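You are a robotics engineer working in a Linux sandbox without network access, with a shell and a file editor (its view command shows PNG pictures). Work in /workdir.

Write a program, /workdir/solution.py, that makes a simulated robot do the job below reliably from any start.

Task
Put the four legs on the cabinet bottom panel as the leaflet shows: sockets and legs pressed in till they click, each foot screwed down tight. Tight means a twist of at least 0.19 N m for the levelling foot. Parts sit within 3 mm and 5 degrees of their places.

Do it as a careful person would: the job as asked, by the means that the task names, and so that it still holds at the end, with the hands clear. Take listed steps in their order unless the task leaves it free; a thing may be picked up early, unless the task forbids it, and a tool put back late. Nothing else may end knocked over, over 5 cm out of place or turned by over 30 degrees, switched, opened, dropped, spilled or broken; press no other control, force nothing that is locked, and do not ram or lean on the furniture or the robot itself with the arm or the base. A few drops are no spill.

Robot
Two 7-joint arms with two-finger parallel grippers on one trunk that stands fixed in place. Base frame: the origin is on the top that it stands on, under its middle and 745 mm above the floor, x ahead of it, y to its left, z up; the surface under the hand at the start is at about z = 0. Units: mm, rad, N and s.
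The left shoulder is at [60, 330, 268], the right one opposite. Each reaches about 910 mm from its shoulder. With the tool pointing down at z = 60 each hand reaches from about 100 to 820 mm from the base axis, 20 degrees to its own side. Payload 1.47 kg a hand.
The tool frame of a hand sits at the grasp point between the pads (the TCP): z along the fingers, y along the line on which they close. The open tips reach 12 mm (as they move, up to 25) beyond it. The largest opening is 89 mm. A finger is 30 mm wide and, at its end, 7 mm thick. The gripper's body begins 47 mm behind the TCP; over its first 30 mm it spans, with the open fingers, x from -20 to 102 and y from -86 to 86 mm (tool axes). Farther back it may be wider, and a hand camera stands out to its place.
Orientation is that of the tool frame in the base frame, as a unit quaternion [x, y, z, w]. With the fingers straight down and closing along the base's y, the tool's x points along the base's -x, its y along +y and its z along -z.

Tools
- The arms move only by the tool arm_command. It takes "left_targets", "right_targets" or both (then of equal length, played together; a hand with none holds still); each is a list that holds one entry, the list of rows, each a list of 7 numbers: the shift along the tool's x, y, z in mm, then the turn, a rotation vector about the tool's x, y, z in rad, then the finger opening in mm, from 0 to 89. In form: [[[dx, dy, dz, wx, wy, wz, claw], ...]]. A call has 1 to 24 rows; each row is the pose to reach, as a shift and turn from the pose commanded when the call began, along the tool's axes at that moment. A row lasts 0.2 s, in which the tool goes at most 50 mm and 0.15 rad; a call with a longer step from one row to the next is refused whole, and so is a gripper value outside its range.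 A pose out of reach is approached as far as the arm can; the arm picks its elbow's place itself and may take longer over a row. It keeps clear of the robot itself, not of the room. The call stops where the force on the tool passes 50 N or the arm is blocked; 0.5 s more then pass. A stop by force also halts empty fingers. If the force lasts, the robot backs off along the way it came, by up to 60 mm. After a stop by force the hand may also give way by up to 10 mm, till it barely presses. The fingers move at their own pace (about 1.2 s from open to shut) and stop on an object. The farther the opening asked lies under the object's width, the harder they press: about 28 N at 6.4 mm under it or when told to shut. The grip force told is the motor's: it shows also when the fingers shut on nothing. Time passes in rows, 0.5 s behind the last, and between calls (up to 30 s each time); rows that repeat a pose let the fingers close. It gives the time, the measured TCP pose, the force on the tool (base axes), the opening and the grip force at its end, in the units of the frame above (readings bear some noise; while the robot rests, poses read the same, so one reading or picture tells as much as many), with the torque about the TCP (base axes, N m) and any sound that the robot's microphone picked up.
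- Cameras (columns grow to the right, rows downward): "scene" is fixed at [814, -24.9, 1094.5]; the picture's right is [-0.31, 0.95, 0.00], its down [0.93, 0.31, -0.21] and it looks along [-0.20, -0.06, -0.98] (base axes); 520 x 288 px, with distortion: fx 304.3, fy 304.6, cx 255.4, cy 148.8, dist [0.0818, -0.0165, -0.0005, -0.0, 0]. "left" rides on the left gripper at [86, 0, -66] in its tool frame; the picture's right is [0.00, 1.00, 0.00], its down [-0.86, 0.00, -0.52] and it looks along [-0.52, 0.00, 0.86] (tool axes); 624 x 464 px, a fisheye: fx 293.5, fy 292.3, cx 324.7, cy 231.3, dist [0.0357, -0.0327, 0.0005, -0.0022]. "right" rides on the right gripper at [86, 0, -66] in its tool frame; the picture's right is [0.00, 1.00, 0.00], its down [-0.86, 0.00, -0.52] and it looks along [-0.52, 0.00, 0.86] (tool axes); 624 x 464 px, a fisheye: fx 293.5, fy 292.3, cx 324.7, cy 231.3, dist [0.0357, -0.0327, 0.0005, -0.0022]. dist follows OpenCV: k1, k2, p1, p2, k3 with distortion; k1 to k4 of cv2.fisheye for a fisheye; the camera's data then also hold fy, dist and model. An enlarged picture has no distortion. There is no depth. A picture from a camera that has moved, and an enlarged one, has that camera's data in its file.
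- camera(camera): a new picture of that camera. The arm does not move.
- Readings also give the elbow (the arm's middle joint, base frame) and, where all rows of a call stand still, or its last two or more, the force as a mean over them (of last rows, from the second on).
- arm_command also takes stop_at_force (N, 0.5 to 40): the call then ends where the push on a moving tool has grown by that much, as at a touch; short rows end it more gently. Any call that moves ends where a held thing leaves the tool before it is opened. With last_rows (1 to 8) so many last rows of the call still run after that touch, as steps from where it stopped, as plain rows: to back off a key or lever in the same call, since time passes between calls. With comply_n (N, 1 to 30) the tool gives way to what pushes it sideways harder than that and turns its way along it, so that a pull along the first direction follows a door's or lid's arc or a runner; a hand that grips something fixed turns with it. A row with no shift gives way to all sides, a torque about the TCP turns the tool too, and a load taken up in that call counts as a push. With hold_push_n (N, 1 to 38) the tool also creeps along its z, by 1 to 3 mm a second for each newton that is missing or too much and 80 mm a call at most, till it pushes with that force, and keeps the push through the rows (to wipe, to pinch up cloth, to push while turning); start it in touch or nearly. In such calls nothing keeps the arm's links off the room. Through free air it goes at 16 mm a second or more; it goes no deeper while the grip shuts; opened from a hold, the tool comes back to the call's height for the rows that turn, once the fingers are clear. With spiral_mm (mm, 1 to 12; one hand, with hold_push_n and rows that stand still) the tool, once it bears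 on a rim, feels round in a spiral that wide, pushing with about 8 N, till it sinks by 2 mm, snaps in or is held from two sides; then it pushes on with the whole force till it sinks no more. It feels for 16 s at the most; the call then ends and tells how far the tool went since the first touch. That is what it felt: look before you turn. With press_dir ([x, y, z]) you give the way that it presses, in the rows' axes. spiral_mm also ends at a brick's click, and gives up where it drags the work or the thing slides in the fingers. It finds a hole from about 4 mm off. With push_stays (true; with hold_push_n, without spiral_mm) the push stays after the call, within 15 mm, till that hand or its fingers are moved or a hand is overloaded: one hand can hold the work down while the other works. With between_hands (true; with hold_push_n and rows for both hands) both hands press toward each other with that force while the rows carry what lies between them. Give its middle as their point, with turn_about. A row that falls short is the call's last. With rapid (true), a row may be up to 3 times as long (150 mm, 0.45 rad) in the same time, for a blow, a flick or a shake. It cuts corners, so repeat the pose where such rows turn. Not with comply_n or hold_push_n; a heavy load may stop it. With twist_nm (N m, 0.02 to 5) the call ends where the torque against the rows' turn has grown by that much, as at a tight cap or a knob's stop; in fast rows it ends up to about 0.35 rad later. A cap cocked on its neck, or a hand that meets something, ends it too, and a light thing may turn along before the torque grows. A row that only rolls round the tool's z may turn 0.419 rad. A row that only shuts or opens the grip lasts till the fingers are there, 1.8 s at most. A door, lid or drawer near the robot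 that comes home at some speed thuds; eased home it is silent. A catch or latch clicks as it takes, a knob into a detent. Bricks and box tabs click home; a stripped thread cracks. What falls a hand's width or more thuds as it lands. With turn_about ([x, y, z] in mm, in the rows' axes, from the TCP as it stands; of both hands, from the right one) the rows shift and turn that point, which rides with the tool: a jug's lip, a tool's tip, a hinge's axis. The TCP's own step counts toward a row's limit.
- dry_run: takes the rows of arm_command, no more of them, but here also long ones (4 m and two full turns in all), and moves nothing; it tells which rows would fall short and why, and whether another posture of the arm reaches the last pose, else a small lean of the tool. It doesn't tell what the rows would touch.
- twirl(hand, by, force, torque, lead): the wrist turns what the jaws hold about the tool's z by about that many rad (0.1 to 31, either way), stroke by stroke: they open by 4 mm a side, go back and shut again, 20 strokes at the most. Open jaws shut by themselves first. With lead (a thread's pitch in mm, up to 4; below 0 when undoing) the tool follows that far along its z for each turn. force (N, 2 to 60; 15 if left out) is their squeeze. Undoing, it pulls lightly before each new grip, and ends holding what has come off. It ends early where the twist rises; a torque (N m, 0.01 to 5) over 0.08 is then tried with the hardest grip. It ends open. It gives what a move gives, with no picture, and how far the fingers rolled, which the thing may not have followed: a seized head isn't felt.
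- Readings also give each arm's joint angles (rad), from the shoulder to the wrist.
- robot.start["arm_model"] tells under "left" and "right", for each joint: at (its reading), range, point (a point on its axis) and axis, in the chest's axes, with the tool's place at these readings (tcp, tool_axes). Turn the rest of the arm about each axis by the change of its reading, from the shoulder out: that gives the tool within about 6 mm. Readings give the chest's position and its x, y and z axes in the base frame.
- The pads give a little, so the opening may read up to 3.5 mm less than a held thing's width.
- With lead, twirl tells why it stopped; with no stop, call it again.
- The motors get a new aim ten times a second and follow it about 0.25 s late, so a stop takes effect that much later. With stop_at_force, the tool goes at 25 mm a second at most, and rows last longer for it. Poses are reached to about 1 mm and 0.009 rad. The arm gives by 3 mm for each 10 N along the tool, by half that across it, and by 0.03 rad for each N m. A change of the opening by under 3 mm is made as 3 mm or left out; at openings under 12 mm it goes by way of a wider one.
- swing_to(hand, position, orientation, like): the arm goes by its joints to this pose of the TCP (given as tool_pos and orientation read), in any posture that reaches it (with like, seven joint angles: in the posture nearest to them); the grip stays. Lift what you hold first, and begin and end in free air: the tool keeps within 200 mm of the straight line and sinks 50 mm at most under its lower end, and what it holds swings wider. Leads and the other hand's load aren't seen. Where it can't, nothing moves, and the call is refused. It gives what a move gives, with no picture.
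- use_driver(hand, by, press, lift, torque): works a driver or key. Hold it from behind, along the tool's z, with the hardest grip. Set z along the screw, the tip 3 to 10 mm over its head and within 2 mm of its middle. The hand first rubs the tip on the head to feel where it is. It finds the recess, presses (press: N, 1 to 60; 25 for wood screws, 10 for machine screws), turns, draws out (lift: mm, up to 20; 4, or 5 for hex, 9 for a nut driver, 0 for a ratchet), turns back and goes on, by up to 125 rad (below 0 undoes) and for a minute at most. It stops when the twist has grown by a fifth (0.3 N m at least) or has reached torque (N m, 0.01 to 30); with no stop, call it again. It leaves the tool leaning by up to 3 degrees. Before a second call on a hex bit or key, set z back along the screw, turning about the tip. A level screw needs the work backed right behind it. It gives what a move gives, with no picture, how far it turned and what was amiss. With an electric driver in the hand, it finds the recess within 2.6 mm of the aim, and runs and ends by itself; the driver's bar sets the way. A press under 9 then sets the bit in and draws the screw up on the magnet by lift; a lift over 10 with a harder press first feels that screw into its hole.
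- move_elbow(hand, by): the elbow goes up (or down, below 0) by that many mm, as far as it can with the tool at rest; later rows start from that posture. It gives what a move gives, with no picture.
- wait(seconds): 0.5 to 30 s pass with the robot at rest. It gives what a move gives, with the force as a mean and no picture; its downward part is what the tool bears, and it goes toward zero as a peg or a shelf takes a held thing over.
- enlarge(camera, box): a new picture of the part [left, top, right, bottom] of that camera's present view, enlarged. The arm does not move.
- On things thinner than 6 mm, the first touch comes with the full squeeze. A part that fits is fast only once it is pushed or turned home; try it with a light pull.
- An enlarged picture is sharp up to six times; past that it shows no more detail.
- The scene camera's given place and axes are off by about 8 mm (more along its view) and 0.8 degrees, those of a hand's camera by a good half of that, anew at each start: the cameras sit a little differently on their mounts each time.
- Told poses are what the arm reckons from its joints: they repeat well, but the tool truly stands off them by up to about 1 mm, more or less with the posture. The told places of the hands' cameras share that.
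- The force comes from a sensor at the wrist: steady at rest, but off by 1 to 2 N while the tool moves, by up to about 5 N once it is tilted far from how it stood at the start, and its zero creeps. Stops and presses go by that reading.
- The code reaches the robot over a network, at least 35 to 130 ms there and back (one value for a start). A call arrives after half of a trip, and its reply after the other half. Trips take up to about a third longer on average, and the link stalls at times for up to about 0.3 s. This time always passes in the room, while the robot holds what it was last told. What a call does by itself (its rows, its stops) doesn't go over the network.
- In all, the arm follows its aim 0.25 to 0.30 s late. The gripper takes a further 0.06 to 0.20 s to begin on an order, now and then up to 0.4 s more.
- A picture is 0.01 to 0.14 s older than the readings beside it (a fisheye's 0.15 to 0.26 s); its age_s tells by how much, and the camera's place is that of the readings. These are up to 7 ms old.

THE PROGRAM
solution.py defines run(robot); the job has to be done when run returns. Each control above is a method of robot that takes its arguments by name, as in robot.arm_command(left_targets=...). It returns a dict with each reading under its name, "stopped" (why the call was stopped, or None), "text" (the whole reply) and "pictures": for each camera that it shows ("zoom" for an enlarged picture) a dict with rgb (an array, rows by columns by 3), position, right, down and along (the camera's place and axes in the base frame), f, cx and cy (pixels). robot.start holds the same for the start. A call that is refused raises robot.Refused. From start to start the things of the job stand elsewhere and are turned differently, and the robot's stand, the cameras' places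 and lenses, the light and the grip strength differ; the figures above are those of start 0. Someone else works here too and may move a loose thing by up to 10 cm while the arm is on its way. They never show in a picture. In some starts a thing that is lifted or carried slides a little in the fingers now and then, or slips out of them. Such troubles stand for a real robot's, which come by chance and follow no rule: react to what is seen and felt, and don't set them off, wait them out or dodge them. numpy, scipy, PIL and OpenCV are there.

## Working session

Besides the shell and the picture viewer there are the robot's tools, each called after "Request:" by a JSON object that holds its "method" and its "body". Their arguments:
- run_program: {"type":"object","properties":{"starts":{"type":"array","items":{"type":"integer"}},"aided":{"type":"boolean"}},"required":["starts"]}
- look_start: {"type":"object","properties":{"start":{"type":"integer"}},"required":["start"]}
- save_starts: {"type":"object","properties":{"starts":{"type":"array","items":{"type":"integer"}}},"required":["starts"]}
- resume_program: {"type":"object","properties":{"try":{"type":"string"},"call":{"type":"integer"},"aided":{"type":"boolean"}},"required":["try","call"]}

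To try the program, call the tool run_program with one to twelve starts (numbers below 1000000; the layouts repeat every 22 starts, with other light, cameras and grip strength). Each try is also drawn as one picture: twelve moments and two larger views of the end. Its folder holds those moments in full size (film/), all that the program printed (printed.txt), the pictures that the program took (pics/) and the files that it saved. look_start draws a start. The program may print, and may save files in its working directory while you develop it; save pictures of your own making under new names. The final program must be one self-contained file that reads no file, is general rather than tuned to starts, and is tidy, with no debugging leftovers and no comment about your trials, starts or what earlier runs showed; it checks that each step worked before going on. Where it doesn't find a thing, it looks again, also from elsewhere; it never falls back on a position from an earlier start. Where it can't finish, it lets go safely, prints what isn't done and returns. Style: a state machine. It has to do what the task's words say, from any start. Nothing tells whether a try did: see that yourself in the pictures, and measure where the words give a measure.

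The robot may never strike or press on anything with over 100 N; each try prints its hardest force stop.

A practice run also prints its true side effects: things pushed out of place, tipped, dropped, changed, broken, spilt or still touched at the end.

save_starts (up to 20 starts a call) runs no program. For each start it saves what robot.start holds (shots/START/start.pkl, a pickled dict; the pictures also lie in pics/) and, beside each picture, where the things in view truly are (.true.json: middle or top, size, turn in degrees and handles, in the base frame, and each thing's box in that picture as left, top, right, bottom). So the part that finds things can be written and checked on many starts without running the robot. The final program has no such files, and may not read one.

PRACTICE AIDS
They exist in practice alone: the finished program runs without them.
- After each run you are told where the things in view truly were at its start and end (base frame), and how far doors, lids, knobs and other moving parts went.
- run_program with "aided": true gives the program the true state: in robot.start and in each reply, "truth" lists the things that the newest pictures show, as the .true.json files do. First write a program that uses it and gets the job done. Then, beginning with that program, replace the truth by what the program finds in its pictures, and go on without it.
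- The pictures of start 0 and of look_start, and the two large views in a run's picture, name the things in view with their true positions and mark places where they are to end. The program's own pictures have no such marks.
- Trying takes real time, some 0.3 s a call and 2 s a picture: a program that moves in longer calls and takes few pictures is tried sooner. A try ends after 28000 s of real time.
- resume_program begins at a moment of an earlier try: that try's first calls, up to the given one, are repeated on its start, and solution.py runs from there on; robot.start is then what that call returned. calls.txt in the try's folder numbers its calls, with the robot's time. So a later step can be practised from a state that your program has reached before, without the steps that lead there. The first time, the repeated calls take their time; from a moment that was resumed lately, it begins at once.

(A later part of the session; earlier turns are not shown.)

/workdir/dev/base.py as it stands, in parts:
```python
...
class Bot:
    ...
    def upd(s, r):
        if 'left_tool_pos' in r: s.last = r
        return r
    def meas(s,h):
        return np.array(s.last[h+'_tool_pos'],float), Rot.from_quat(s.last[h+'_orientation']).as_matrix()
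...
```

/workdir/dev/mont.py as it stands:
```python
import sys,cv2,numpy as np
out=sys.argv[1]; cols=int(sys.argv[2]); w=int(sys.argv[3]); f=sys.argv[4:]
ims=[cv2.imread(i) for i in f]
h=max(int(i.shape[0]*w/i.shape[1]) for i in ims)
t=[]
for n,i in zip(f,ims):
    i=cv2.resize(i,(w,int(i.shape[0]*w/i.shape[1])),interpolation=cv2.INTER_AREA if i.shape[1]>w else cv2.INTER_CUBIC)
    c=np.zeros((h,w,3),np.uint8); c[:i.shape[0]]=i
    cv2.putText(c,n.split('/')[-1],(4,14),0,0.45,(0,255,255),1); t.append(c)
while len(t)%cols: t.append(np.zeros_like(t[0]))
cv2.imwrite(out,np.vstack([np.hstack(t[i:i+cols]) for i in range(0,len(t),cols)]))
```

```bash
cd /workdir; cat > dev/t_head.py <<'EOF'
def run(robot):
    b=Bot(robot); h='left'; b.claw[h]=0
    T=(565.7,94.3)
    def tr():
        r=robot.camera(camera='right')
        print('   TRUE',[(t['name'][-4:],t['centre'],t['yaw'],t['tilt']) for t in r['truth'] if np.hypot(t['centre'][0]-T[0],t['centre'][1]-T[1])<40], r.get('heard'))
    def rows(l,tag,d=(0,0,0),**kw):
        r=b.upd(robot.arm_command(left_targets=[[[*map(float,np.round(d,1)),0,0,float(a),float(c)] for a,c in l]],**kw))
        print(tag,r['time_s'],r[h+'_tool_pos'],'F',r[h+'_force'],'T',r[h+'_wrist_torque'],r[h+'_finger_gap'],'j7',r['left_joint angles'][6],(r['stopped'] or '')[:50],r.get('heard'))
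        return r
    def raw(l,tag,**kw):
        r=b.upd(robot.arm_command(left_targets=[[[*map(float,x)] for x in l]],**kw))
        print(tag,r['time_s'],r[h+'_tool_pos'],'F',r[h+'_force'],'T',r[h+'_wrist_torque'],r[h+'_finger_gap'],'j7',r['left_joint angles'][6],(r['stopped'] or '')[:50],r.get('heard'))
        return r
EOF
cat dev/base.py dev/t_head.py > solution.py; cat >> solution.py <<'EOF'
    G=38
    rows([(0,64)]*2,'open')
    p,R=b.meas(h)
    rows([(0,64)]*2,'up',d=R.T@np.array([-1,-0.1,30]))
    rows([(-.4*i,G) for i in (1,2,3,4,5)],'back')
    raw([[0,0,2*i,0,0,0,G] for i in range(1,12)],'touch',stop_at_force=2)
    for F in (5,7,9,7,7):
        rows([(0,G)]*4,'press',hold_push_n=F)
        for k in range(3):
            r=rows([(.4*i,G) for i in (1,2,3,4)],'turn',hold_push_n=F)
            tr()
        z=r[h+'_tool_pos'][2]
        rows([(0,G)]*2,'lift',d=(0,0,-9))
        rows([(-.4*i,G) for i in range(1,13)],'back')
        raw([[0,0,1.5*i,0,0,0,G] for i in range(1,12)],'touch',stop_at_force=2)
    tr()
EOF
```

```text
(no output)
```

Request:
{"method": "resume_program", "body": {"try": "010_start2", "call": 50, "aided": true}}

```text
start 2: the program ran to its end; ended at 158 s after 55 calls; force stops 0; side effects: lg foot is still touched; picture: runs/028_start2/film.png
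truly, at the start (base frame, mm): leg socket middle [580.0, -471.0, 31.0], turned 90.0 degrees; cabinet leg middle [390.0, -471.0, 59.0], turned 90.0 degrees; levelling foot middle [485.0, -471.0, 27.0], turned 90.0 degrees; leg socket middle [580.0, -379.0, 31.0], turned 90.0 degrees; cabinet leg middle [390.0, -379.0, 59.0], turned 90.0 degrees; levelling foot middle [485.0, -379.0, 27.0], turned 90.0 degrees; leg socket middle [580.0, 229.0, 31.0], turned 90.0 degrees; cabinet leg middle [390.0, 229.0, 59.0], turned 90.0 degrees; levelling foot middle [485.0, 229.0, 27.0], turned 90.0 degrees; leg socket middle [580.0, 321.0, 31.0], turned 90.0 degrees; cabinet leg middle [390.0, 321.0, 59.0], turned 90.0 degrees; levelling foot middle [485.0, 321.0, 27.0], turned 90.0 degrees; cabinet bottom panel middle [485.0, -75.0, 9.0], turned 90.0 degrees; leg holder middle [485.0, 275.0, 11.0], turned 90.0 degrees; cabinet base leaflet middle [201.0, -48.0, 133.0], turned 85.0 degrees; leg holder middle [485.0, -425.0, 11.0], turned 90.0 degrees
truly, at the end (base frame, mm): leg socket middle [580.0, -471.0, 31.0], turned 90.0 degrees; cabinet leg middle [390.0, -471.0, 59.0], turned 90.0 degrees; levelling foot middle [485.0, -471.0, 27.0], turned 90.0 degrees; leg socket middle [580.0, -379.0, 31.0], turned 90.0 degrees; cabinet leg middle [390.0, -379.0, 59.0], turned 90.0 degrees; levelling foot middle [485.0, -379.0, 27.0], turned 90.0 degrees; leg socket middle [566.0, 94.0, 27.0], turned 90.0 degrees; cabinet leg middle [566.0, 95.0, 79.0], turned -113.0 degrees; levelling foot middle [566.0, 95.0, 129.0], turned -98.0 degrees; leg socket middle [580.0, 321.0, 31.0], turned 90.0 degrees; cabinet leg middle [390.0, 321.0, 59.0], turned 90.0 degrees; levelling foot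 middle [485.0, 321.0, 27.0], turned 90.0 degrees; cabinet bottom panel middle [486.0, -75.0, 9.0], turned 90.0 degrees; leg holder middle [485.0, 275.0, 11.0], turned 90.0 degrees; cabinet base leaflet middle [201.0, -48.0, 133.0], turned 85.0 degrees; leg holder middle [485.0, -425.0, 11.0], turned 90.0 degrees
.7, 94.2, 176.8] F [-0.4, 0.1, 0.6] T [0.02, -0.03, 0.0] 38.4 j7 2.409 stopped in row 5 (left hand): the force on the too None
press 133.2 [566.1, 94.4, 176.6] F [-3.1, 1.8, 8.0] T [0.08, 0.17, -0.02] 38.8 j7 2.407  None
turn 134.8 [565.5, 93.5, 176.1] F [-2.3, -0.6, 6.2] T [0.16, 0.1, 0.01] 38.4 j7 0.873  None
   TRUE [('cket', [566.0, 94.0, 27.0], 90.0, 0), (' leg', [567.0, 94.0, 79.0], 89.0, 0), ('foot', [567.0, 94.0, 130.0], -73.0, 0)] None
turn 136.7 [566.1, 93.8, 175.2] F [-2.4, 0.2, 6.9] T [0.07, 0.1, 0.02] 38.8 j7 -0.674  None
   TRUE [('cket', [566.0, 94.0, 27.0], 90.0, 0), (' leg', [567.0, 94.0, 79.0], 89.0, 0), ('foot', [567.0, 94.0, 129.0], -162.0, 0)] None
turn 138.5 [566.2, 93.8, 174.8] F [-2.5, 0.5, 6.7] T [0.1, 0.17, 0.03] 38.8 j7 -2.206  pop
   TRUE [('cket', [566.0, 94.0, 27.0], 90.0, 0), (' leg', [567.0, 94.0, 79.0], 89.0, 1), ('foot', [568.0, 94.0, 129.0], 111.0, 0)] None
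lift 139.7 [565.5, 94.2, 179.0] F [-0.2, 0.3, 0.0] T [-0.04, -0.04, -0.01] 38.4 j7 -2.208  snap
back 142.8 [565.2, 95.2, 179.4] F [-0.5, -0.3, -0.4] T [0.07, -0.06, -0.02] 38.4 j7 2.421  None
touch 144.6 [565.6, 94.5, 174.6] F [-0.4, -0.2, 0.4] T [0.06, -0.01, -0.02] 38.4 j7 2.416 stopped in row 6 (left hand): the force on the too None
press 146.1 [565.9, 94.6, 174.5] F [-3.8, 1.2, 7.6] T [0.15, 0.09, -0.04] 38.8 j7 2.416  None
turn 147.7 [565.6, 92.7, 174.9] F [-2.2, -1.5, 7.4] T [-0.07, 0.04, 0.03] 38.8 j7 0.869  pop
   TRUE [('cket', [566.0, 94.0, 27.0], 90.0, 0), (' leg', [567.0, 95.0, 79.0], 42.0, 1), ('foot', [568.0, 96.0, 129.0], 57.0, 1)] None
turn 149.5 [565.9, 92.4, 174.3] F [-1.6, -1.7, 7.1] T [-0.15, 0.23, 0.03] 38.8 j7 -0.67  None
   TRUE [('cket', [566.0, 94.0, 27.0], 90.0, 0), (' leg', [567.0, 95.0, 79.0], -32.0, 0), ('foot', [567.0, 95.0, 129.0], -17.0, 0)] None
turn 151.3 [565.7, 93.1, 174.6] F [-2.2, -0.6, 7.2] T [0.01, 0.16, 0.03] 38.4 j7 -2.199  None
   TRUE [('cket', [566.0, 94.0, 27.0], 90.0, 0), (' leg', [567.0, 95.0, 79.0], -113.0, 1), ('foot', [567.0, 95.0, 129.0], -98.0, 1)] None
lift 152.5 [565.3, 94.1, 178.6] F [-0.4, 0.0, 0.1] T [0.0, -0.06, -0.01] 38.1 j7 -2.199  None
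back 155.6 [565.4, 94.1, 179.6] F [-0.1, 0.1, 0.5] T [-0.01, -0.01, -0.02] 38.1 j7 2.414  None
touch 157.4 [565.8, 94.1, 174.4] F [-0.4, -0.3, 0.7] T [0.06, -0.03, -0.02] 38.1 j7 2.41 stopped in row 6 (left hand): the force on the too None
   TRUE [('cket', [566.0, 94.0, 27.0], 90.0, 0), (' leg', [566.0, 95.0, 79.0], -113.0, 0), ('foot', [566.0, 95.0, 129.0], -98.0, 0)] None
```

```bash
cd /workdir; cat runs/028_start2/printed.txt | cut -c1-200 | head -32
```

```text
open 88.5 [566.2, 94.3, 159.5] F [-0.5, 0.0, 0.0] T [0.0, -0.07, -0.01] 64.3 j7 0.476  None
up 89.5 [565.5, 94.7, 189.9] F [-0.3, 0.0, -0.1] T [0.0, -0.05, -0.01] 64.3 j7 0.473  None
back 91.2 [566.0, 94.8, 189.9] F [0.2, 0.1, 0.4] T [-0.03, 0.0, 0.0] 38.4 j7 2.409  None
touch 92.8 [565.5, 94.5, 183.6] F [-0.3, 0.3, 0.5] T [-0.02, 0.03, -0.01] 38.4 j7 2.407 stopped in row 5 (left hand): the force on the too None
press 94.3 [565.8, 94.5, 183.5] F [-2.1, 1.0, 4.8] T [0.02, 0.14, -0.02] 38.8 j7 2.405  None
turn 95.9 [565.7, 93.8, 183.0] F [-1.3, 0.2, 4.6] T [-0.02, 0.09, 0.03] 38.4 j7 0.859  None
   TRUE [('cket', [566.0, 94.0, 27.0], 90.0, 0), (' leg', [566.0, 94.0, 79.0], 90.0, 0), ('foot', [566.0, 94.0, 137.0], 2.0, 0)] None
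turn 97.7 [565.3, 93.6, 182.3] F [-1.1, 0.1, 4.8] T [0.0, 0.08, 0.03] 38.8 j7 -0.693  None
   TRUE [('cket', [566.0, 94.0, 27.0], 90.0, 0), (' leg', [566.0, 94.0, 79.0], 90.0, 0), ('foot', [566.0, 94.0, 136.0], -86.0, 0)] None
turn 99.4 [566.2, 93.5, 181.6] F [-1.2, 0.1, 5.3] T [0.02, 0.04, 0.03] 38.4 j7 -2.225  None
   TRUE [('cket', [566.0, 94.0, 27.0], 90.0, 0), (' leg', [566.0, 94.0, 79.0], 90.0, 0), ('foot', [566.0, 94.0, 136.0], -167.0, 0)] None
lift 100.6 [565.9, 94.4, 187.6] F [-0.1, -0.2, -0.3] T [0.02, -0.02, -0.01] 38.4 j7 -2.227  None
back 103.7 [565.7, 94.3, 187.6] F [-0.2, 0.4, -0.1] T [-0.06, -0.03, -0.01] 38.4 j7 2.407  None
touch 105.5 [565.3, 94.5, 181.7] F [-0.4, 0.2, 0.7] T [0.02, 0.0, 0.0] 38.1 j7 2.403 stopped in row 6 (left hand): the force on the too None
press 107.1 [565.8, 94.4, 181.6] F [-3.5, 2.0, 8.3] T [0.06, 0.16, 0.0] 38.8 j7 2.403  None
turn 108.8 [566.2, 94.6, 180.7] F [-0.8, 0.5, 6.1] T [0.02, 0.07, 0.03] 38.4 j7 0.862  None
   TRUE [('cket', [566.0, 94.0, 27.0], 90.0, 0), (' leg', [566.0, 94.0, 79.0], 90.0, 0), ('foot', [566.0, 94.0, 135.0], 102.0, 0)] None
turn 110.5 [566.0, 93.4, 180.0] F [-0.2, -1.3, 7.6] T [-0.01, 0.19, 0.01] 38.4 j7 -0.679  None
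   TRUE [('cket', [566.0, 94.0, 27.0], 90.0, 0), (' leg', [566.0, 94.0, 79.0], 90.0, 0), ('foot', [566.0, 94.0, 134.0], 13.0, 0)] None
turn 112.2 [566.1, 93.9, 179.0] F [-2.6, -0.1, 7.6] T [0.11, 0.15, 0.04] 38.4 j7 -2.215  pop
   TRUE [('cket', [566.0, 94.0, 27.0], 90.0, 0), (' leg', [567.0, 95.0, 79.0], 90.0, 0), ('foot', [567.0, 95.0, 133.0], -77.0, 0)] None
lift 113.5 [565.5, 94.0, 183.8] F [-0.3, 0.1, 0.2] T [-0.03, -0.04, -0.01] 38.4 j7 -2.217  snap
back 116.6 [565.9, 94.2, 184.2] F [-0.4, -0.3, -0.1] T [0.03, -0.06, -0.01] 38.4 j7 2.416  None
touch 118.3 [565.6, 95.0, 178.9] F [-0.4, 0.0, 0.6] T [0.03, 0.02, -0.01] 38.4 j7 2.41 stopped in row 5 (left hand): the force on the too None
press 119.8 [566.0, 95.0, 178.8] F [-4.2, 2.1, 9.5] T [0.08, 0.19, -0.04] 38.8 j7 2.409  None
turn 121.4 [566.6, 94.2, 178.2] F [-1.5, 1.2, 8.8] T [0.18, 0.19, 0.03] 38.8 j7 0.869  None
   TRUE [('cket', [566.0, 94.0, 27.0], 90.0, 0), (' leg', [566.0, 95.0, 79.0], 89.0, 0), ('foot', [566.0, 95.0, 132.0], -168.0, 0)] None
turn 123.2 [566.0, 93.4, 177.6] F [-1.5, 0.0, 8.9] T [0.08, 0.17, 0.02] 38.8 j7 -0.675  None
   TRUE [('cket', [566.0, 94.0, 27.0], 90.0, 0), (' leg', [566.0, 95.0, 79.0], 89.0, 0), ('foot', [566.0, 95.0, 132.0], 102.0, 0)] None
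turn 125.4 [565.6, 93.0, 176.6] F [-3.0, 0.2, 9.1] T [0.13, 0.22, 0.02] 38.4 j7 -2.203  pop
   TRUE [('cket', [566.0, 94.0, 27.0], 90.0, 0), (' leg', [567.0, 94.0, 79.0], 89.0, 1), ('foot', [568.0, 94.0, 131.0], 14.0, 1)] None
lift 126.8 [564.9, 94.5, 180.3] F [-0.2, 0.3, -0.1] T [-0.04, -0.02, -0.02] 38.4 j7 -2.208  snap
```

```bash
cd /workdir; cat dev/base.py dev/t_head.py > solution.py; cat >> solution.py <<'EOF'
    G=38
    rows([(0,64)]*2,'open')
    p,R=b.meas(h)
    rows([(0,64)]*2,'up',d=R.T@np.array([-1,-0.1,30]))
    rows([(-.4*i,G) for i in (1,2,3,4,5)],'back')
    raw([[0,0,2*i,0,0,0,G] for i in range(1,12)],'touch',stop_at_force=2)
    for F in (2,3,4,3,3,3,3,3,3):
        r=rows([(0,G)]*2+[(.4*i,G) for i in range(1,13)],'turn%d'%F,hold_push_n=F)
        tr()
        raw([[0,0,-6,0,0,0,G]],'lift')
        rows([(-.4*i,G) for i in range(1,13)],'back')
        raw([[0,0,1.5*i,0,0,0,G] for i in range(1,12)],'touch',stop_at_force=2)
    tr()
EOF
```

```text
(no output)
```

Request:
{"method": "resume_program", "body": {"try": "010_start2", "call": 50, "aided": true}}

```text
start 2: the program ran to its end; ended at 181 s after 50 calls; force stops 0; side effects: lg foot is still touched; picture: runs/029_start2/film.png
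truly, at the start (base frame, mm): leg socket middle [580.0, -471.0, 31.0], turned 90.0 degrees; cabinet leg middle [390.0, -471.0, 59.0], turned 90.0 degrees; levelling foot middle [485.0, -471.0, 27.0], turned 90.0 degrees; leg socket middle [580.0, -379.0, 31.0], turned 90.0 degrees; cabinet leg middle [390.0, -379.0, 59.0], turned 90.0 degrees; levelling foot middle [485.0, -379.0, 27.0], turned 90.0 degrees; leg socket middle [580.0, 229.0, 31.0], turned 90.0 degrees; cabinet leg middle [390.0, 229.0, 59.0], turned 90.0 degrees; levelling foot middle [485.0, 229.0, 27.0], turned 90.0 degrees; leg socket middle [580.0, 321.0, 31.0], turned 90.0 degrees; cabinet leg middle [390.0, 321.0, 59.0], turned 90.0 degrees; levelling foot middle [485.0, 321.0, 27.0], turned 90.0 degrees; cabinet bottom panel middle [485.0, -75.0, 9.0], turned 90.0 degrees; leg holder middle [485.0, 275.0, 11.0], turned 90.0 degrees; cabinet base leaflet middle [201.0, -48.0, 133.0], turned 85.0 degrees; leg holder middle [485.0, -425.0, 11.0], turned 90.0 degrees
truly, at the end (base frame, mm): leg socket middle [580.0, -471.0, 31.0], turned 90.0 degrees; cabinet leg middle [390.0, -471.0, 59.0], turned 90.0 degrees; levelling foot middle [485.0, -471.0, 27.0], turned 90.0 degrees; leg socket middle [580.0, -379.0, 31.0], turned 90.0 degrees; cabinet leg middle [390.0, -379.0, 59.0], turned 90.0 degrees; levelling foot middle [485.0, -379.0, 27.0], turned 90.0 degrees; leg socket middle [566.0, 94.0, 27.0], turned 90.0 degrees; cabinet leg middle [566.0, 94.0, 79.0], turned 61.0 degrees; levelling foot middle [566.0, 94.0, 129.0], turned 66.0 degrees; leg socket middle [580.0, 321.0, 31.0], turned 90.0 degrees; cabinet leg middle [390.0, 321.0, 59.0], turned 90.0 degrees; levelling foot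 middle [485.0, 321.0, 27.0], turned 90.0 degrees; cabinet bottom panel middle [486.0, -75.0, 9.0], turned 90.0 degrees; leg holder middle [485.0, 275.0, 11.0], turned 90.0 degrees; cabinet base leaflet middle [201.0, -48.0, 133.0], turned 85.0 degrees; leg holder middle [485.0, -425.0, 11.0], turned 90.0 degrees
, 0.1, 0.1] T [-0.01, 0.05, -0.01] 38.4 j7 2.41 stopped in row 5 (left hand): the force on the too None
turn3 145.7 [565.5, 94.0, 174.6] F [-0.8, -0.5, 3.8] T [-0.02, 0.02, 0.03] 38.4 j7 -2.211  None
   TRUE [('cket', [566.0, 94.0, 27.0], 90.0, 0), (' leg', [566.0, 94.0, 79.0], 90.0, 0), ('foot', [566.0, 94.0, 129.0], 101.0, 0)] None
lift 146.8 [565.2, 94.5, 179.0] F [0.0, -0.4, -0.1] T [0.05, 0.0, -0.01] 38.4 j7 -2.208  None
back 149.9 [566.0, 94.6, 179.4] F [-0.3, -0.4, -0.3] T [0.06, -0.05, -0.02] 38.4 j7 2.417  None
touch 151.6 [566.0, 94.4, 174.8] F [-0.5, 0.2, 1.1] T [0.01, -0.05, 0.0] 38.4 j7 2.412 stopped in row 5 (left hand): the force on the too None
turn3 155.4 [565.3, 95.0, 174.3] F [-0.4, -0.3, 3.4] T [-0.02, 0.03, 0.05] 38.4 j7 -2.208  None
   TRUE [('cket', [566.0, 94.0, 27.0], 90.0, 0), (' leg', [566.0, 94.0, 79.0], 60.0, 0), ('foot', [566.0, 94.0, 129.0], 70.0, 0)] None
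lift 156.5 [565.8, 94.9, 178.6] F [-0.5, -0.2, 0.2] T [0.03, -0.1, -0.02] 38.4 j7 -2.208  None
back 159.7 [565.9, 94.8, 178.9] F [0.1, -0.1, 0.1] T [0.03, 0.01, -0.01] 38.4 j7 2.417  None
touch 161.4 [565.5, 94.3, 174.4] F [-0.7, 0.2, 0.7] T [-0.01, -0.02, -0.01] 38.4 j7 2.416 stopped in row 5 (left hand): the force on the too None
turn3 165.2 [565.8, 94.6, 174.2] F [-0.8, -0.3, 3.4] T [0.03, 0.0, 0.05] 38.4 j7 -2.208  None
   TRUE [('cket', [566.0, 94.0, 27.0], 90.0, 0), (' leg', [566.0, 94.0, 79.0], 60.0, 0), ('foot', [566.0, 94.0, 129.0], 69.0, 0)] None
lift 166.3 [565.7, 94.6, 179.1] F [-0.3, -0.2, 0.0] T [0.03, -0.04, -0.01] 38.4 j7 -2.206  None
back 169.6 [565.3, 94.3, 179.4] F [-0.4, -0.2, -0.4] T [0.03, -0.06, -0.01] 38.4 j7 2.417  None
touch 171.3 [565.8, 94.5, 174.3] F [-0.1, -0.3, 0.6] T [0.05, 0.02, -0.01] 38.4 j7 2.416 stopped in row 6 (left hand): the force on the too None
turn3 175.2 [565.4, 94.3, 174.2] F [0.4, -0.4, 3.6] T [-0.02, -0.02, 0.05] 38.4 j7 -2.21  None
   TRUE [('cket', [566.0, 94.0, 27.0], 90.0, 0), (' leg', [566.0, 94.0, 79.0], 60.0, 0), ('foot', [566.0, 94.0, 129.0], 66.0, 0)] None
lift 176.2 [565.8, 94.6, 178.5] F [-0.3, 0.3, 0.1] T [-0.04, -0.06, -0.01] 38.4 j7 -2.21  None
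back 179.3 [565.6, 94.3, 179.4] F [-0.7, -0.3, -0.3] T [0.03, -0.1, -0.02] 38.4 j7 2.414  None
touch 181.0 [566.0, 94.4, 174.3] F [-0.6, -0.2, 0.8] T [0.07, -0.03, -0.01] 38.1 j7 2.41 stopped in row 5 (left hand): the force on the too None
   TRUE [('cket', [566.0, 94.0, 27.0], 90.0, 0), (' leg', [566.0, 94.0, 79.0], 61.0, 0), ('foot', [566.0, 94.0, 129.0], 66.0, 0)] None
```

```bash
cd /workdir; cat runs/029_start2/printed.txt | cut -c1-200 | grep -v '^back\|^lift'| head -32
```

```text
open 88.5 [566.2, 94.3, 159.5] F [-0.5, 0.0, 0.0] T [0.0, -0.07, -0.01] 64.3 j7 0.476  None
up 89.5 [565.5, 94.7, 189.9] F [-0.3, 0.0, -0.1] T [0.0, -0.05, -0.01] 64.3 j7 0.473  None
touch 92.8 [565.5, 94.5, 183.6] F [-0.3, 0.3, 0.5] T [-0.02, 0.03, -0.01] 38.4 j7 2.407 stopped in row 5 (left hand): the force on the too None
turn2 96.7 [565.7, 93.8, 182.3] F [-0.3, 0.0, 2.5] T [-0.03, -0.02, 0.03] 38.4 j7 -2.229  None
   TRUE [('cket', [566.0, 94.0, 27.0], 90.0, 0), (' leg', [566.0, 94.0, 79.0], 90.0, 0), ('foot', [566.0, 94.0, 137.0], -60.0, 0)] None
touch 102.9 [565.8, 94.3, 182.5] F [-0.9, 0.1, 0.2] T [0.01, -0.09, -0.01] 38.4 j7 2.407 stopped in row 6 (left hand): the force on the too None
turn3 106.7 [565.4, 94.5, 180.4] F [-0.9, -0.6, 3.2] T [0.01, -0.01, 0.02] 38.4 j7 -2.227  None
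   TRUE [('cket', [566.0, 94.0, 27.0], 90.0, 0), (' leg', [566.0, 94.0, 79.0], 90.0, 0), ('foot', [566.0, 94.0, 135.0], 73.0, 0)] None
touch 112.6 [565.3, 94.5, 180.5] F [-0.5, -0.2, 0.7] T [0.07, -0.04, -0.01] 38.4 j7 2.41 stopped in row 6 (left hand): the force on the too None
turn4 116.5 [565.4, 93.9, 178.4] F [-1.3, 1.0, 4.4] T [0.08, 0.03, -0.03] 38.4 j7 -2.218  None
   TRUE [('cket', [566.0, 94.0, 27.0], 90.0, 0), (' leg', [566.0, 94.0, 79.0], 90.0, 0), ('foot', [566.0, 94.0, 133.0], 175.0, 0)] None
touch 122.2 [565.5, 94.5, 178.5] F [-0.2, -0.1, 0.7] T [0.0, -0.02, 0.0] 38.4 j7 2.414 stopped in row 5 (left hand): the force on the too None
turn3 126.0 [565.8, 94.6, 176.6] F [-0.8, -0.3, 2.7] T [0.05, -0.04, 0.01] 38.4 j7 -2.215  None
   TRUE [('cket', [566.0, 94.0, 27.0], 90.0, 0), (' leg', [566.0, 94.0, 79.0], 90.0, 0), ('foot', [566.0, 94.0, 131.0], -45.0, 0)] None
touch 132.2 [565.6, 94.2, 176.7] F [-0.3, 0.2, 0.4] T [-0.03, -0.01, -0.01] 38.4 j7 2.41 stopped in row 6 (left hand): the force on the too None
turn3 136.0 [565.4, 94.2, 175.0] F [-0.8, -0.7, 3.4] T [0.0, 0.03, 0.05] 38.4 j7 -2.213  None
   TRUE [('cket', [566.0, 94.0, 27.0], 90.0, 0), (' leg', [566.0, 94.0, 79.0], 90.0, 0), ('foot', [566.0, 94.0, 129.0], 111.0, 0)] None
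touch 141.8 [566.1, 94.7, 174.7] F [0.0, 0.1, 0.1] T [-0.01, 0.05, -0.01] 38.4 j7 2.41 stopped in row 5 (left hand): the force on the too None
turn3 145.7 [565.5, 94.0, 174.6] F [-0.8, -0.5, 3.8] T [-0.02, 0.02, 0.03] 38.4 j7 -2.211  None
   TRUE [('cket', [566.0, 94.0, 27.0], 90.0, 0), (' leg', [566.0, 94.0, 79.0], 90.0, 0), ('foot', [566.0, 94.0, 129.0], 101.0, 0)] None
touch 151.6 [566.0, 94.4, 174.8] F [-0.5, 0.2, 1.1] T [0.01, -0.05, 0.0] 38.4 j7 2.412 stopped in row 5 (left hand): the force on the too None
turn3 155.4 [565.3, 95.0, 174.3] F [-0.4, -0.3, 3.4] T [-0.02, 0.03, 0.05] 38.4 j7 -2.208  None
   TRUE [('cket', [566.0, 94.0, 27.0], 90.0, 0), (' leg', [566.0, 94.0, 79.0], 60.0, 0), ('foot', [566.0, 94.0, 129.0], 70.0, 0)] None
touch 161.4 [565.5, 94.3, 174.4] F [-0.7, 0.2, 0.7] T [-0.01, -0.02, -0.01] 38.4 j7 2.416 stopped in row 5 (left hand): the force on the too None
turn3 165.2 [565.8, 94.6, 174.2] F [-0.8, -0.3, 3.4] T [0.03, 0.0, 0.05] 38.4 j7 -2.208  None
   TRUE [('cket', [566.0, 94.0, 27.0], 90.0, 0), (' leg', [566.0, 94.0, 79.0], 60.0, 0), ('foot', [566.0, 94.0, 129.0], 69.0, 0)] None
touch 171.3 [565.8, 94.5, 174.3] F [-0.1, -0.3, 0.6] T [0.05, 0.02, -0.01] 38.4 j7 2.416 stopped in row 6 (left hand): the force on the too None
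turn3 175.2 [565.4, 94.3, 174.2] F [0.4, -0.4, 3.6] T [-0.02, -0.02, 0.05] 38.4 j7 -2.21  None
   TRUE [('cket', [566.0, 94.0, 27.0], 90.0, 0), (' leg', [566.0, 94.0, 79.0], 60.0, 0), ('foot', [566.0, 94.0, 129.0], 66.0, 0)] None
touch 181.0 [566.0, 94.4, 174.3] F [-0.6, -0.2, 0.8] T [0.07, -0.03, -0.01] 38.1 j7 2.41 stopped in row 5 (left hand): the force on the too None
   TRUE [('cket', [566.0, 94.0, 27.0], 90.0, 0), (' leg', [566.0, 94.0, 79.0], 61.0, 0), ('foot', [566.0, 94.0, 129.0], 66.0, 0)] None
```

```bash
cd /workdir; grep -h "pop" runs/*/printed.txt | grep snap | head; grep -n "141\.\|136\.\|137\." runs/029_start2/calls.txt; grep -n "^back\|^lift" runs/029_start2/printed.txt | cut -c1-150
```

```text
75:75 136.0 s arm_command
76:76 136.2 s camera
77:77 137.0 s arm_command
79:79 141.8 s arm_command
3:back 91.2 [566.0, 94.8, 189.9] F [0.2, 0.1, 0.4] T [-0.03, 0.0, 0.0] 38.4 j7 2.409  None
7:lift 97.7 [565.0, 94.6, 187.7] F [-0.1, 0.3, -0.1] T [-0.04, -0.01, -0.01] 38.4 j7 -2.229  None
8:back 100.8 [565.6, 93.6, 188.1] F [-0.3, 0.4, 0.0] T [-0.07, -0.06, -0.01] 38.4 j7 2.412  None
12:lift 107.8 [565.2, 94.8, 185.7] F [-0.2, -0.1, -0.1] T [0.01, -0.03, -0.02] 38.4 j7 -2.229  None
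13:back 110.9 [565.7, 94.7, 185.3] F [-0.1, 0.1, 0.0] T [-0.02, -0.01, -0.01] 38.4 j7 2.414  None
17:lift 117.5 [565.3, 94.0, 182.4] F [-0.3, -0.2, 0.0] T [0.02, -0.05, -0.01] 38.4 j7 -2.218  None
18:back 120.6 [565.5, 94.7, 182.9] F [-0.4, -0.3, -0.3] T [0.04, -0.06, -0.01] 38.4 j7 2.419  None
22:lift 127.1 [565.7, 94.8, 181.5] F [-0.4, 0.0, -0.3] T [0.0, -0.06, -0.01] 38.4 j7 -2.213  None
23:back 130.2 [565.8, 94.6, 182.0] F [0.0, -0.1, 0.1] T [0.01, -0.01, -0.01] 38.4 j7 2.416  None
27:lift 137.0 [565.2, 95.0, 178.8] F [-0.6, 0.1, 0.2] T [-0.03, -0.09, -0.01] 38.4 j7 -2.213  None
28:back 140.1 [565.8, 95.3, 180.0] F [-0.4, -0.2, 0.2] T [0.02, -0.07, -0.02] 38.4 j7 2.414  None
32:lift 146.8 [565.2, 94.5, 179.0] F [0.0, -0.4, -0.1] T [0.05, 0.0, -0.01] 38.4 j7 -2.208  None
33:back 149.9 [566.0, 94.6, 179.4] F [-0.3, -0.4, -0.3] T [0.06, -0.05, -0.02] 38.4 j7 2.417  None
37:lift 156.5 [565.8, 94.9, 178.6] F [-0.5, -0.2, 0.2] T [0.03, -0.1, -0.02] 38.4 j7 -2.208  None
38:back 159.7 [565.9, 94.8, 178.9] F [0.1, -0.1, 0.1] T [0.03, 0.01, -0.01] 38.4 j7 2.417  None
42:lift 166.3 [565.7, 94.6, 179.1] F [-0.3, -0.2, 0.0] T [0.03, -0.04, -0.01] 38.4 j7 -2.206  None
43:back 169.6 [565.3, 94.3, 179.4] F [-0.4, -0.2, -0.4] T [0.03, -0.06, -0.01] 38.4 j7 2.417  None
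47:lift 176.2 [565.8, 94.6, 178.5] F [-0.3, 0.3, 0.1] T [-0.04, -0.06, -0.01] 38.4 j7 -2.21  None
48:back 179.3 [565.6, 94.3, 179.4] F [-0.7, -0.3, -0.3] T [0.03, -0.1, -0.02] 38.4 j7 2.414  None
```

```bash
cd /workdir; cat dev/base.py dev/t_head.py > solution.py; cat >> solution.py <<'EOF'
    rows([(-.4*i,66) for i in range(1,8)],'back')
    raw([[0,0,17,0,0,0,66],[0,0,34,0,0,0,66]],'down')
    tr()
    rows([(0,0)],'shut'); tr()
    rows([(0,0)]*3,'rest')
    for i in range(26):
        r=rows([(0.035,0)]*3,'step')
        if i%2: tr()
        if r.get('heard'): break
    rows([(0,66)],'open'); tr()
EOF
```

```text
(no output)
```

Request:
{"method": "resume_program", "body": {"try": "029_start2", "call": 77, "aided": true}}

```text
start 2: the program ran to its end; ended at 181 s after 47 calls; force stops 0; side effects: none; picture: runs/030_start2/film.png
truly, at the start (base frame, mm): leg socket middle [580.0, -471.0, 31.0], turned 90.0 degrees; cabinet leg middle [390.0, -471.0, 59.0], turned 90.0 degrees; levelling foot middle [485.0, -471.0, 27.0], turned 90.0 degrees; leg socket middle [580.0, -379.0, 31.0], turned 90.0 degrees; cabinet leg middle [390.0, -379.0, 59.0], turned 90.0 degrees; levelling foot middle [485.0, -379.0, 27.0], turned 90.0 degrees; leg socket middle [580.0, 229.0, 31.0], turned 90.0 degrees; cabinet leg middle [390.0, 229.0, 59.0], turned 90.0 degrees; levelling foot middle [485.0, 229.0, 27.0], turned 90.0 degrees; leg socket middle [580.0, 321.0, 31.0], turned 90.0 degrees; cabinet leg middle [390.0, 321.0, 59.0], turned 90.0 degrees; levelling foot middle [485.0, 321.0, 27.0], turned 90.0 degrees; cabinet bottom panel middle [485.0, -75.0, 9.0], turned 90.0 degrees; leg holder middle [485.0, 275.0, 11.0], turned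 90.0 degrees; cabinet base leaflet middle [201.0, -48.0, 133.0], turned 85.0 degrees; leg holder middle [485.0, -425.0, 11.0], turned 90.0 degrees
truly, at the end (base frame, mm): leg socket middle [580.0, -471.0, 31.0], turned 90.0 degrees; cabinet leg middle [390.0, -471.0, 59.0], turned 90.0 degrees; levelling foot middle [485.0, -471.0, 27.0], turned 90.0 degrees; leg socket middle [580.0, -379.0, 31.0], turned 90.0 degrees; cabinet leg middle [390.0, -379.0, 59.0], turned 90.0 degrees; levelling foot middle [485.0, -379.0, 27.0], turned 90.0 degrees; leg socket middle [566.0, 94.0, 27.0], turned 90.0 degrees; cabinet leg middle [566.0, 94.0, 79.0], turned 90.0 degrees; levelling foot middle [566.0, 94.0, 129.0], turned 90.0 degrees; leg socket middle [580.0, 321.0, 31.0], turned 90.0 degrees; cabinet leg middle [390.0, 321.0, 59.0], turned 90.0 degrees; levelling foot middle [485.0, 321.0, 27.0], turned 90.0 degrees; cabinet bottom panel middle [486.0, -75.0, 9.0], turned 90.0 degrees; leg holder middle [485.0, 275.0, 11.0], turned 90.0 degrees; cabinet base leaflet middle [201.0, -48.0, 133.0], turned 85.0 degrees; leg holder middle [485.0, -425.0, 11.0], turned 90.0 degrees
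ep 161.3 [565.4, 94.5, 145.9] F [-1.2, -0.1, 0.3] T [0.02, -0.06, 0.95] 55.8 j7 0.082  None
step 162.6 [565.6, 94.4, 145.9] F [-0.1, -0.9, -0.1] T [-0.01, -0.07, 0.91] 55.8 j7 0.047  None
   TRUE [('cket', [566.0, 94.0, 27.0], 90.0, 0), (' leg', [566.0, 94.0, 79.0], 90.0, 0), ('foot', [566.0, 94.0, 129.0], 90.0, 0)] None
step 164.1 [565.7, 94.4, 145.9] F [0.1, -0.6, -0.1] T [-0.04, 0.02, 0.82] 55.1 j7 0.005  None
step 165.3 [565.7, 94.4, 146.0] F [0.0, -0.8, 0.2] T [0.04, 0.01, 0.61] 55.1 j7 -0.031  None
   TRUE [('cket', [566.0, 94.0, 27.0], 90.0, 0), (' leg', [566.0, 94.0, 79.0], 90.0, 0), ('foot', [566.0, 94.0, 129.0], 90.0, 0)] None
step 166.8 [565.8, 94.4, 146.0] F [-0.2, -0.9, 0.3] T [0.02, -0.04, 0.76] 54.7 j7 -0.061  None
step 168.1 [565.9, 94.3, 146.0] F [-0.3, -1.3, 0.5] T [0.02, -0.05, 0.93] 54.7 j7 -0.089  None
   TRUE [('cket', [566.0, 94.0, 27.0], 90.0, 0), (' leg', [566.0, 94.0, 79.0], 90.0, 0), ('foot', [566.0, 94.0, 129.0], 90.0, 0)] None
step 169.5 [566.0, 94.3, 146.2] F [-0.4, -1.1, 0.2] T [-0.02, -0.06, 1.12] 54.7 j7 -0.119  None
step 170.8 [566.1, 94.2, 146.2] F [0.0, -1.8, 0.3] T [0.05, 0.01, 1.28] 55.1 j7 -0.152  None
   TRUE [('cket', [566.0, 94.0, 27.0], 90.0, 0), (' leg', [566.0, 94.0, 79.0], 90.0, 0), ('foot', [566.0, 94.0, 129.0], 90.0, 0)] None
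step 172.2 [565.7, 94.5, 146.1] F [-0.7, -0.5, 0.4] T [0.01, -0.08, 1.08] 55.8 j7 -0.185  None
step 173.5 [565.8, 94.5, 146.1] F [-0.4, -0.7, 0.2] T [-0.07, -0.05, 1.07] 55.8 j7 -0.222  None
   TRUE [('cket', [566.0, 94.0, 27.0], 90.0, 0), (' leg', [566.0, 94.0, 79.0], 90.0, 0), ('foot', [566.0, 94.0, 129.0], 90.0, 0)] None
step 174.9 [565.8, 94.5, 146.0] F [-0.6, -1.2, -0.2] T [0.01, -0.08, 1.03] 55.8 j7 -0.25  None
step 176.2 [565.9, 94.4, 146.0] F [-0.2, -0.8, -0.1] T [-0.01, -0.03, 0.95] 55.8 j7 -0.29  None
   TRUE [('cket', [566.0, 94.0, 27.0], 90.0, 0), (' leg', [566.0, 94.0, 79.0], 90.0, 0), ('foot', [566.0, 94.0, 129.0], 90.0, 0)] None
step 177.7 [565.9, 94.4, 146.0] F [-0.5, -0.4, 0.3] T [-0.04, -0.03, 0.9] 55.8 j7 -0.325  None
step 178.9 [565.9, 94.4, 146.0] F [0.0, -0.4, 0.2] T [-0.04, 0.03, 0.81] 55.8 j7 -0.365  None
   TRUE [('cket', [566.0, 94.0, 27.0], 90.0, 0), (' leg', [566.0, 94.0, 79.0], 90.0, 0), ('foot', [566.0, 94.0, 129.0], 90.0, 0)] None
open 180.4 [565.9, 94.4, 146.0] F [-0.1, 0.0, -0.2] T [0.0, -0.01, -0.02] 66.0 j7 -0.391  None
   TRUE [('cket', [566.0, 94.0, 27.0], 90.0, 0), (' leg', [566.0, 94.0, 79.0], 90.0, 0), ('foot', [566.0, 94.0, 129.0], 90.0, 0)] None
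```

```bash
cd /workdir; cat runs/030_start2/printed.txt | cut -c1-200 | head -28
```

```text
back 139.3 [565.8, 94.8, 179.8] F [-0.2, 0.0, 0.1] T [0.0, -0.02, -0.02] 66.3 j7 0.483  None
down 140.3 [566.1, 94.6, 146.0] F [0.0, 0.0, -0.2] T [0.01, -0.02, 0.0] 66.3 j7 0.487  None
   TRUE [('cket', [566.0, 94.0, 27.0], 90.0, 0), (' leg', [566.0, 94.0, 79.0], 90.0, 0), ('foot', [566.0, 94.0, 129.0], 111.0, 0)] None
shut 142.3 [565.8, 94.2, 146.2] F [-1.1, 0.3, 2.2] T [-0.01, -0.03, -0.01] 55.8 j7 0.489  None
   TRUE [('cket', [566.0, 94.0, 27.0], 90.0, 0), (' leg', [566.0, 94.0, 79.0], 90.0, 0), ('foot', [566.0, 94.0, 129.0], 111.0, 0)] None
rest 143.7 [565.8, 94.2, 146.2] F [-1.1, 0.3, 2.3] T [-0.01, -0.04, -0.01] 55.8 j7 0.489  None
step 145.0 [565.8, 94.2, 146.2] F [-0.8, 0.1, 2.6] T [0.03, 0.0, 0.15] 55.8 j7 0.459  None
step 146.3 [565.8, 94.2, 146.2] F [-0.7, 0.5, 2.8] T [0.0, 0.0, 0.17] 55.8 j7 0.424  None
   TRUE [('cket', [566.0, 94.0, 27.0], 90.0, 0), (' leg', [566.0, 94.0, 79.0], 90.0, 0), ('foot', [566.0, 94.0, 129.0], 107.0, 0)] None
step 147.8 [565.8, 94.2, 146.2] F [-0.9, 0.5, 2.7] T [-0.02, -0.02, 0.2] 55.8 j7 0.393  None
step 149.1 [565.8, 94.2, 146.2] F [-1.1, 0.1, 2.5] T [0.03, -0.04, 0.23] 55.8 j7 0.361  None
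   TRUE [('cket', [566.0, 94.0, 27.0], 90.0, 0), (' leg', [566.0, 94.0, 79.0], 90.0, 0), ('foot', [566.0, 94.0, 129.0], 103.0, 0)] None
step 150.5 [565.8, 94.2, 146.1] F [-1.1, 0.1, 2.3] T [0.0, -0.01, 0.25] 55.8 j7 0.328  None
step 151.8 [565.8, 94.2, 146.1] F [-1.0, -0.1, 2.2] T [0.01, 0.0, 0.28] 55.8 j7 0.291  None
   TRUE [('cket', [566.0, 94.0, 27.0], 90.0, 0), (' leg', [566.0, 94.0, 79.0], 90.0, 0), ('foot', [566.0, 94.0, 129.0], 99.0, 0)] None
step 153.2 [565.8, 94.2, 146.1] F [-1.2, 0.2, 2.3] T [-0.02, -0.04, 0.3] 55.8 j7 0.258  None
step 154.5 [565.8, 94.2, 146.1] F [-0.3, 0.0, 0.5] T [-0.06, -0.08, 0.32] 55.8 j7 0.229  None
   TRUE [('cket', [566.0, 94.0, 27.0], 90.0, 0), (' leg', [566.0, 94.0, 79.0], 90.0, 0), ('foot', [566.0, 94.0, 129.0], 95.0, 0)] None
step 156.0 [565.8, 94.2, 146.1] F [-0.4, -0.4, 0.2] T [0.01, -0.06, 0.31] 55.8 j7 0.194  None
step 157.2 [565.8, 94.2, 146.1] F [-0.4, -0.8, 0.2] T [0.06, -0.03, 0.31] 55.8 j7 0.161  None
   TRUE [('cket', [566.0, 94.0, 27.0], 90.0, 0), (' leg', [566.0, 94.0, 79.0], 90.0, 0), ('foot', [566.0, 94.0, 129.0], 91.0, 0)] None
step 158.6 [565.8, 94.2, 146.0] F [-0.4, -0.3, 0.1] T [-0.03, -0.03, 0.48] 55.8 j7 0.133  None
step 159.9 [566.1, 94.2, 146.0] F [0.4, -1.2, -0.3] T [-0.05, -0.02, 1.03] 55.8 j7 0.112  None
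   TRUE [('cket', [566.0, 94.0, 27.0], 90.0, 0), (' leg', [566.0, 94.0, 79.0], 90.0, 0), ('foot', [566.0, 94.0, 129.0], 90.0, 0)] None
step 161.3 [565.4, 94.5, 145.9] F [-1.2, -0.1, 0.3] T [0.02, -0.06, 0.95] 55.8 j7 0.082  None
step 162.6 [565.6, 94.4, 145.9] F [-0.1, -0.9, -0.1] T [-0.01, -0.07, 0.91] 55.8 j7 0.047  None
   TRUE [('cket', [566.0, 94.0, 27.0], 90.0, 0), (' leg', [566.0, 94.0, 79.0], 90.0, 0), ('foot', [566.0, 94.0, 129.0], 90.0, 0)] None
step 164.1 [565.7, 94.4, 145.9] F [0.1, -0.6, -0.1] T [-0.04, 0.02, 0.82] 55.1 j7 0.005  None
```

```bash
cd /workdir; ls runs/008_start0/pics | grep png | tr '\n' ' '; ls runs/005_start2/pics | grep png | tr '\n' ' '; python3 dev/mont.py /tmp/m.png 3 620 shots/0/pics/000_scene.png shots/0/pics/000_left.png shots/0/pics/000_right.png shots/7/pics/000_scene.png shots/7/pics/000_left.png shots/7/pics/000_right.png; sed -n '/^def run/,$p' runs/008_start0/solution.py
```

```text
000_left.png 000_right.png 000_scene.png 003_left.png 006_left.png 008_left.png 011_left.png 013_left.png 016_left.png 018_left.png 021_left.png 023_left.png 025_left.png 027_left.png 030_left.png 032_left.png 035_left.png 037_left.png 038_left.png 039_zoom.png 041_left.png 042_left.png 043_zoom.png 045_left.png 046_left.png 048_zoom.png 051_right.png 054_right.png 056_right.png 059_right.png 061_right.png 064_right.png 066_right.png 069_right.png 071_right.png 073_right.png 075_right.png 078_right.png 080_right.png 083_right.png 085_right.png 086_right.png 087_zoom.png 089_right.png 090_right.png 091_zoom.png 093_right.png 094_right.png 096_zoom.png 000_left.png 000_right.png 000_scene.png 010_right.png 012_left.png 015_left.png 020_left.png 022_right.png 023_zoom.png 026_zoom.png 034_left.png 037_left.png 041_left.png 044_right.png 045_zoom.png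 047_zoom.png 056_left.png 058_left.png 063_left.png 066_right.png 067_zoom.png 069_zoom.png def run(robot):
    b=Bot(robot)
    tr=robot.start['truth']
    pc=np.array([t for t in tr if 'panel' in t['name']][0]['centre'])
    hs=sorted([t for t in tr if 'holder' in t['name']],key=lambda t:t['centre'][1])
    b.go('right',[450,pc[1]-380,300],DOWN)
    for h,sg,hold in (('left',1,hs[1]),('right',-1,hs[0])):
        c=np.array([pc[0],pc[1]+sg*170,0.])
        def shot(p,yaw,tilt=0):
            R=Rz(sg*yaw)@DOWN@Ry(tilt)
            b.go(h,p,R,hold=2); robot.camera(camera=h)
        shot(c+[0,0,260],0.3)
        shot(c+[0,0,260],1.57)
        shot(c+[0,0,260],3.14)
        shot(c+[0,0,260],4.71)
        shot(c+[0,0,130],4.71)
        shot(c+[0,0,130],3.14)
        shot(c+[0,0,130],1.57)
        shot(c+[0,0,130],3.14)
        shot(c+[80,0,130],3.14)
        shot(c+[80,0,70],3.14)
        shot(c+[-80,0,70],3.14)
        shot(c+[-80,0,130],3.14)
        shot(c+[0,-sg*170,200],3.14)
        hc=np.array([*hold['centre'][:2],0.])
        shot(hc+[0,0,260],3.14)
        shot(hc+[0,46,160],3.14); p=robot.camera(camera=h)['pictures'][h]; zoom(robot,h,p,hc+[95,46,30],70)
        shot(hc+[-90,46,160],3.14); p=robot.camera(camera=h)['pictures'][h]; zoom(robot,h,p,hc+[0,46,45],70)
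        shot(hc+[-150,46,200],3.14); p=robot.camera(camera=h)['pictures'][h]; zoom(robot,h,p,hc+[-95,46,100],70)
        b.go(h,[450,pc[1]+sg*400,300])
```

View /tmp/m.png

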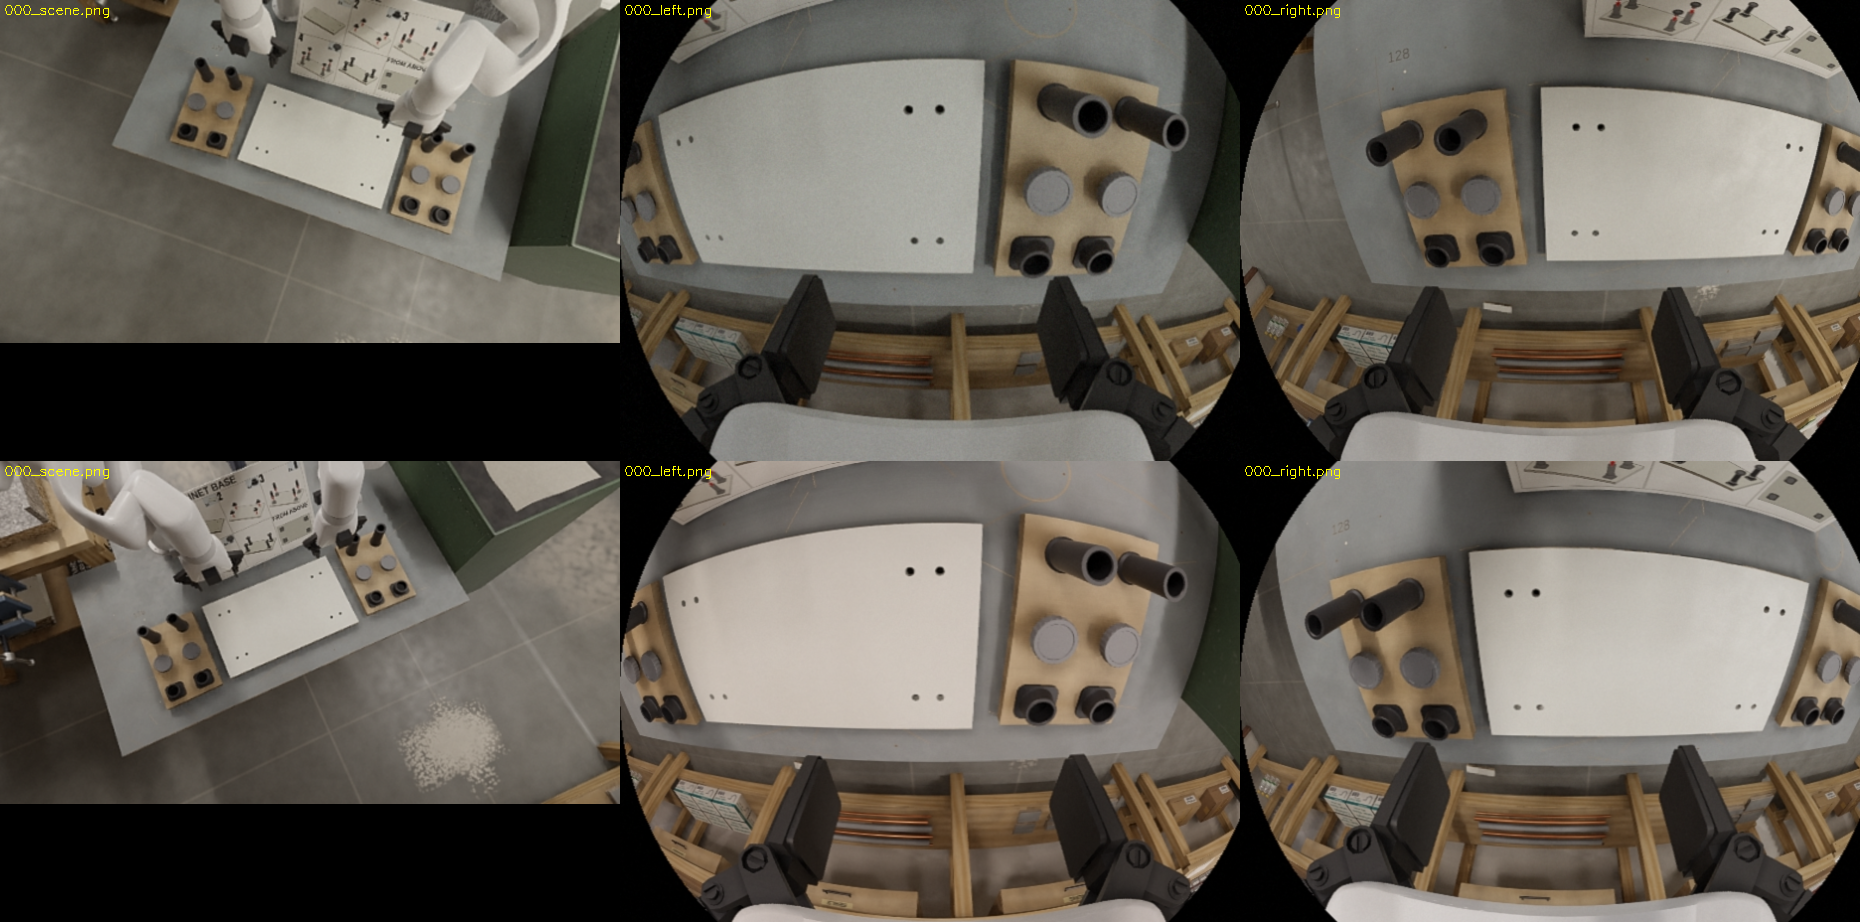

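```bash
cd /workdir; P=runs/005_start2/pics; Q=runs/008_start0/pics; python3 dev/mont.py /tmp/m.png 3 624 $P/012_left.png $P/015_left.png $P/034_left.png $P/037_left.png $P/041_left.png $P/056_left.png $P/058_left.png $P/063_left.png $Q/037_left.png
```

```text
(no output)
```

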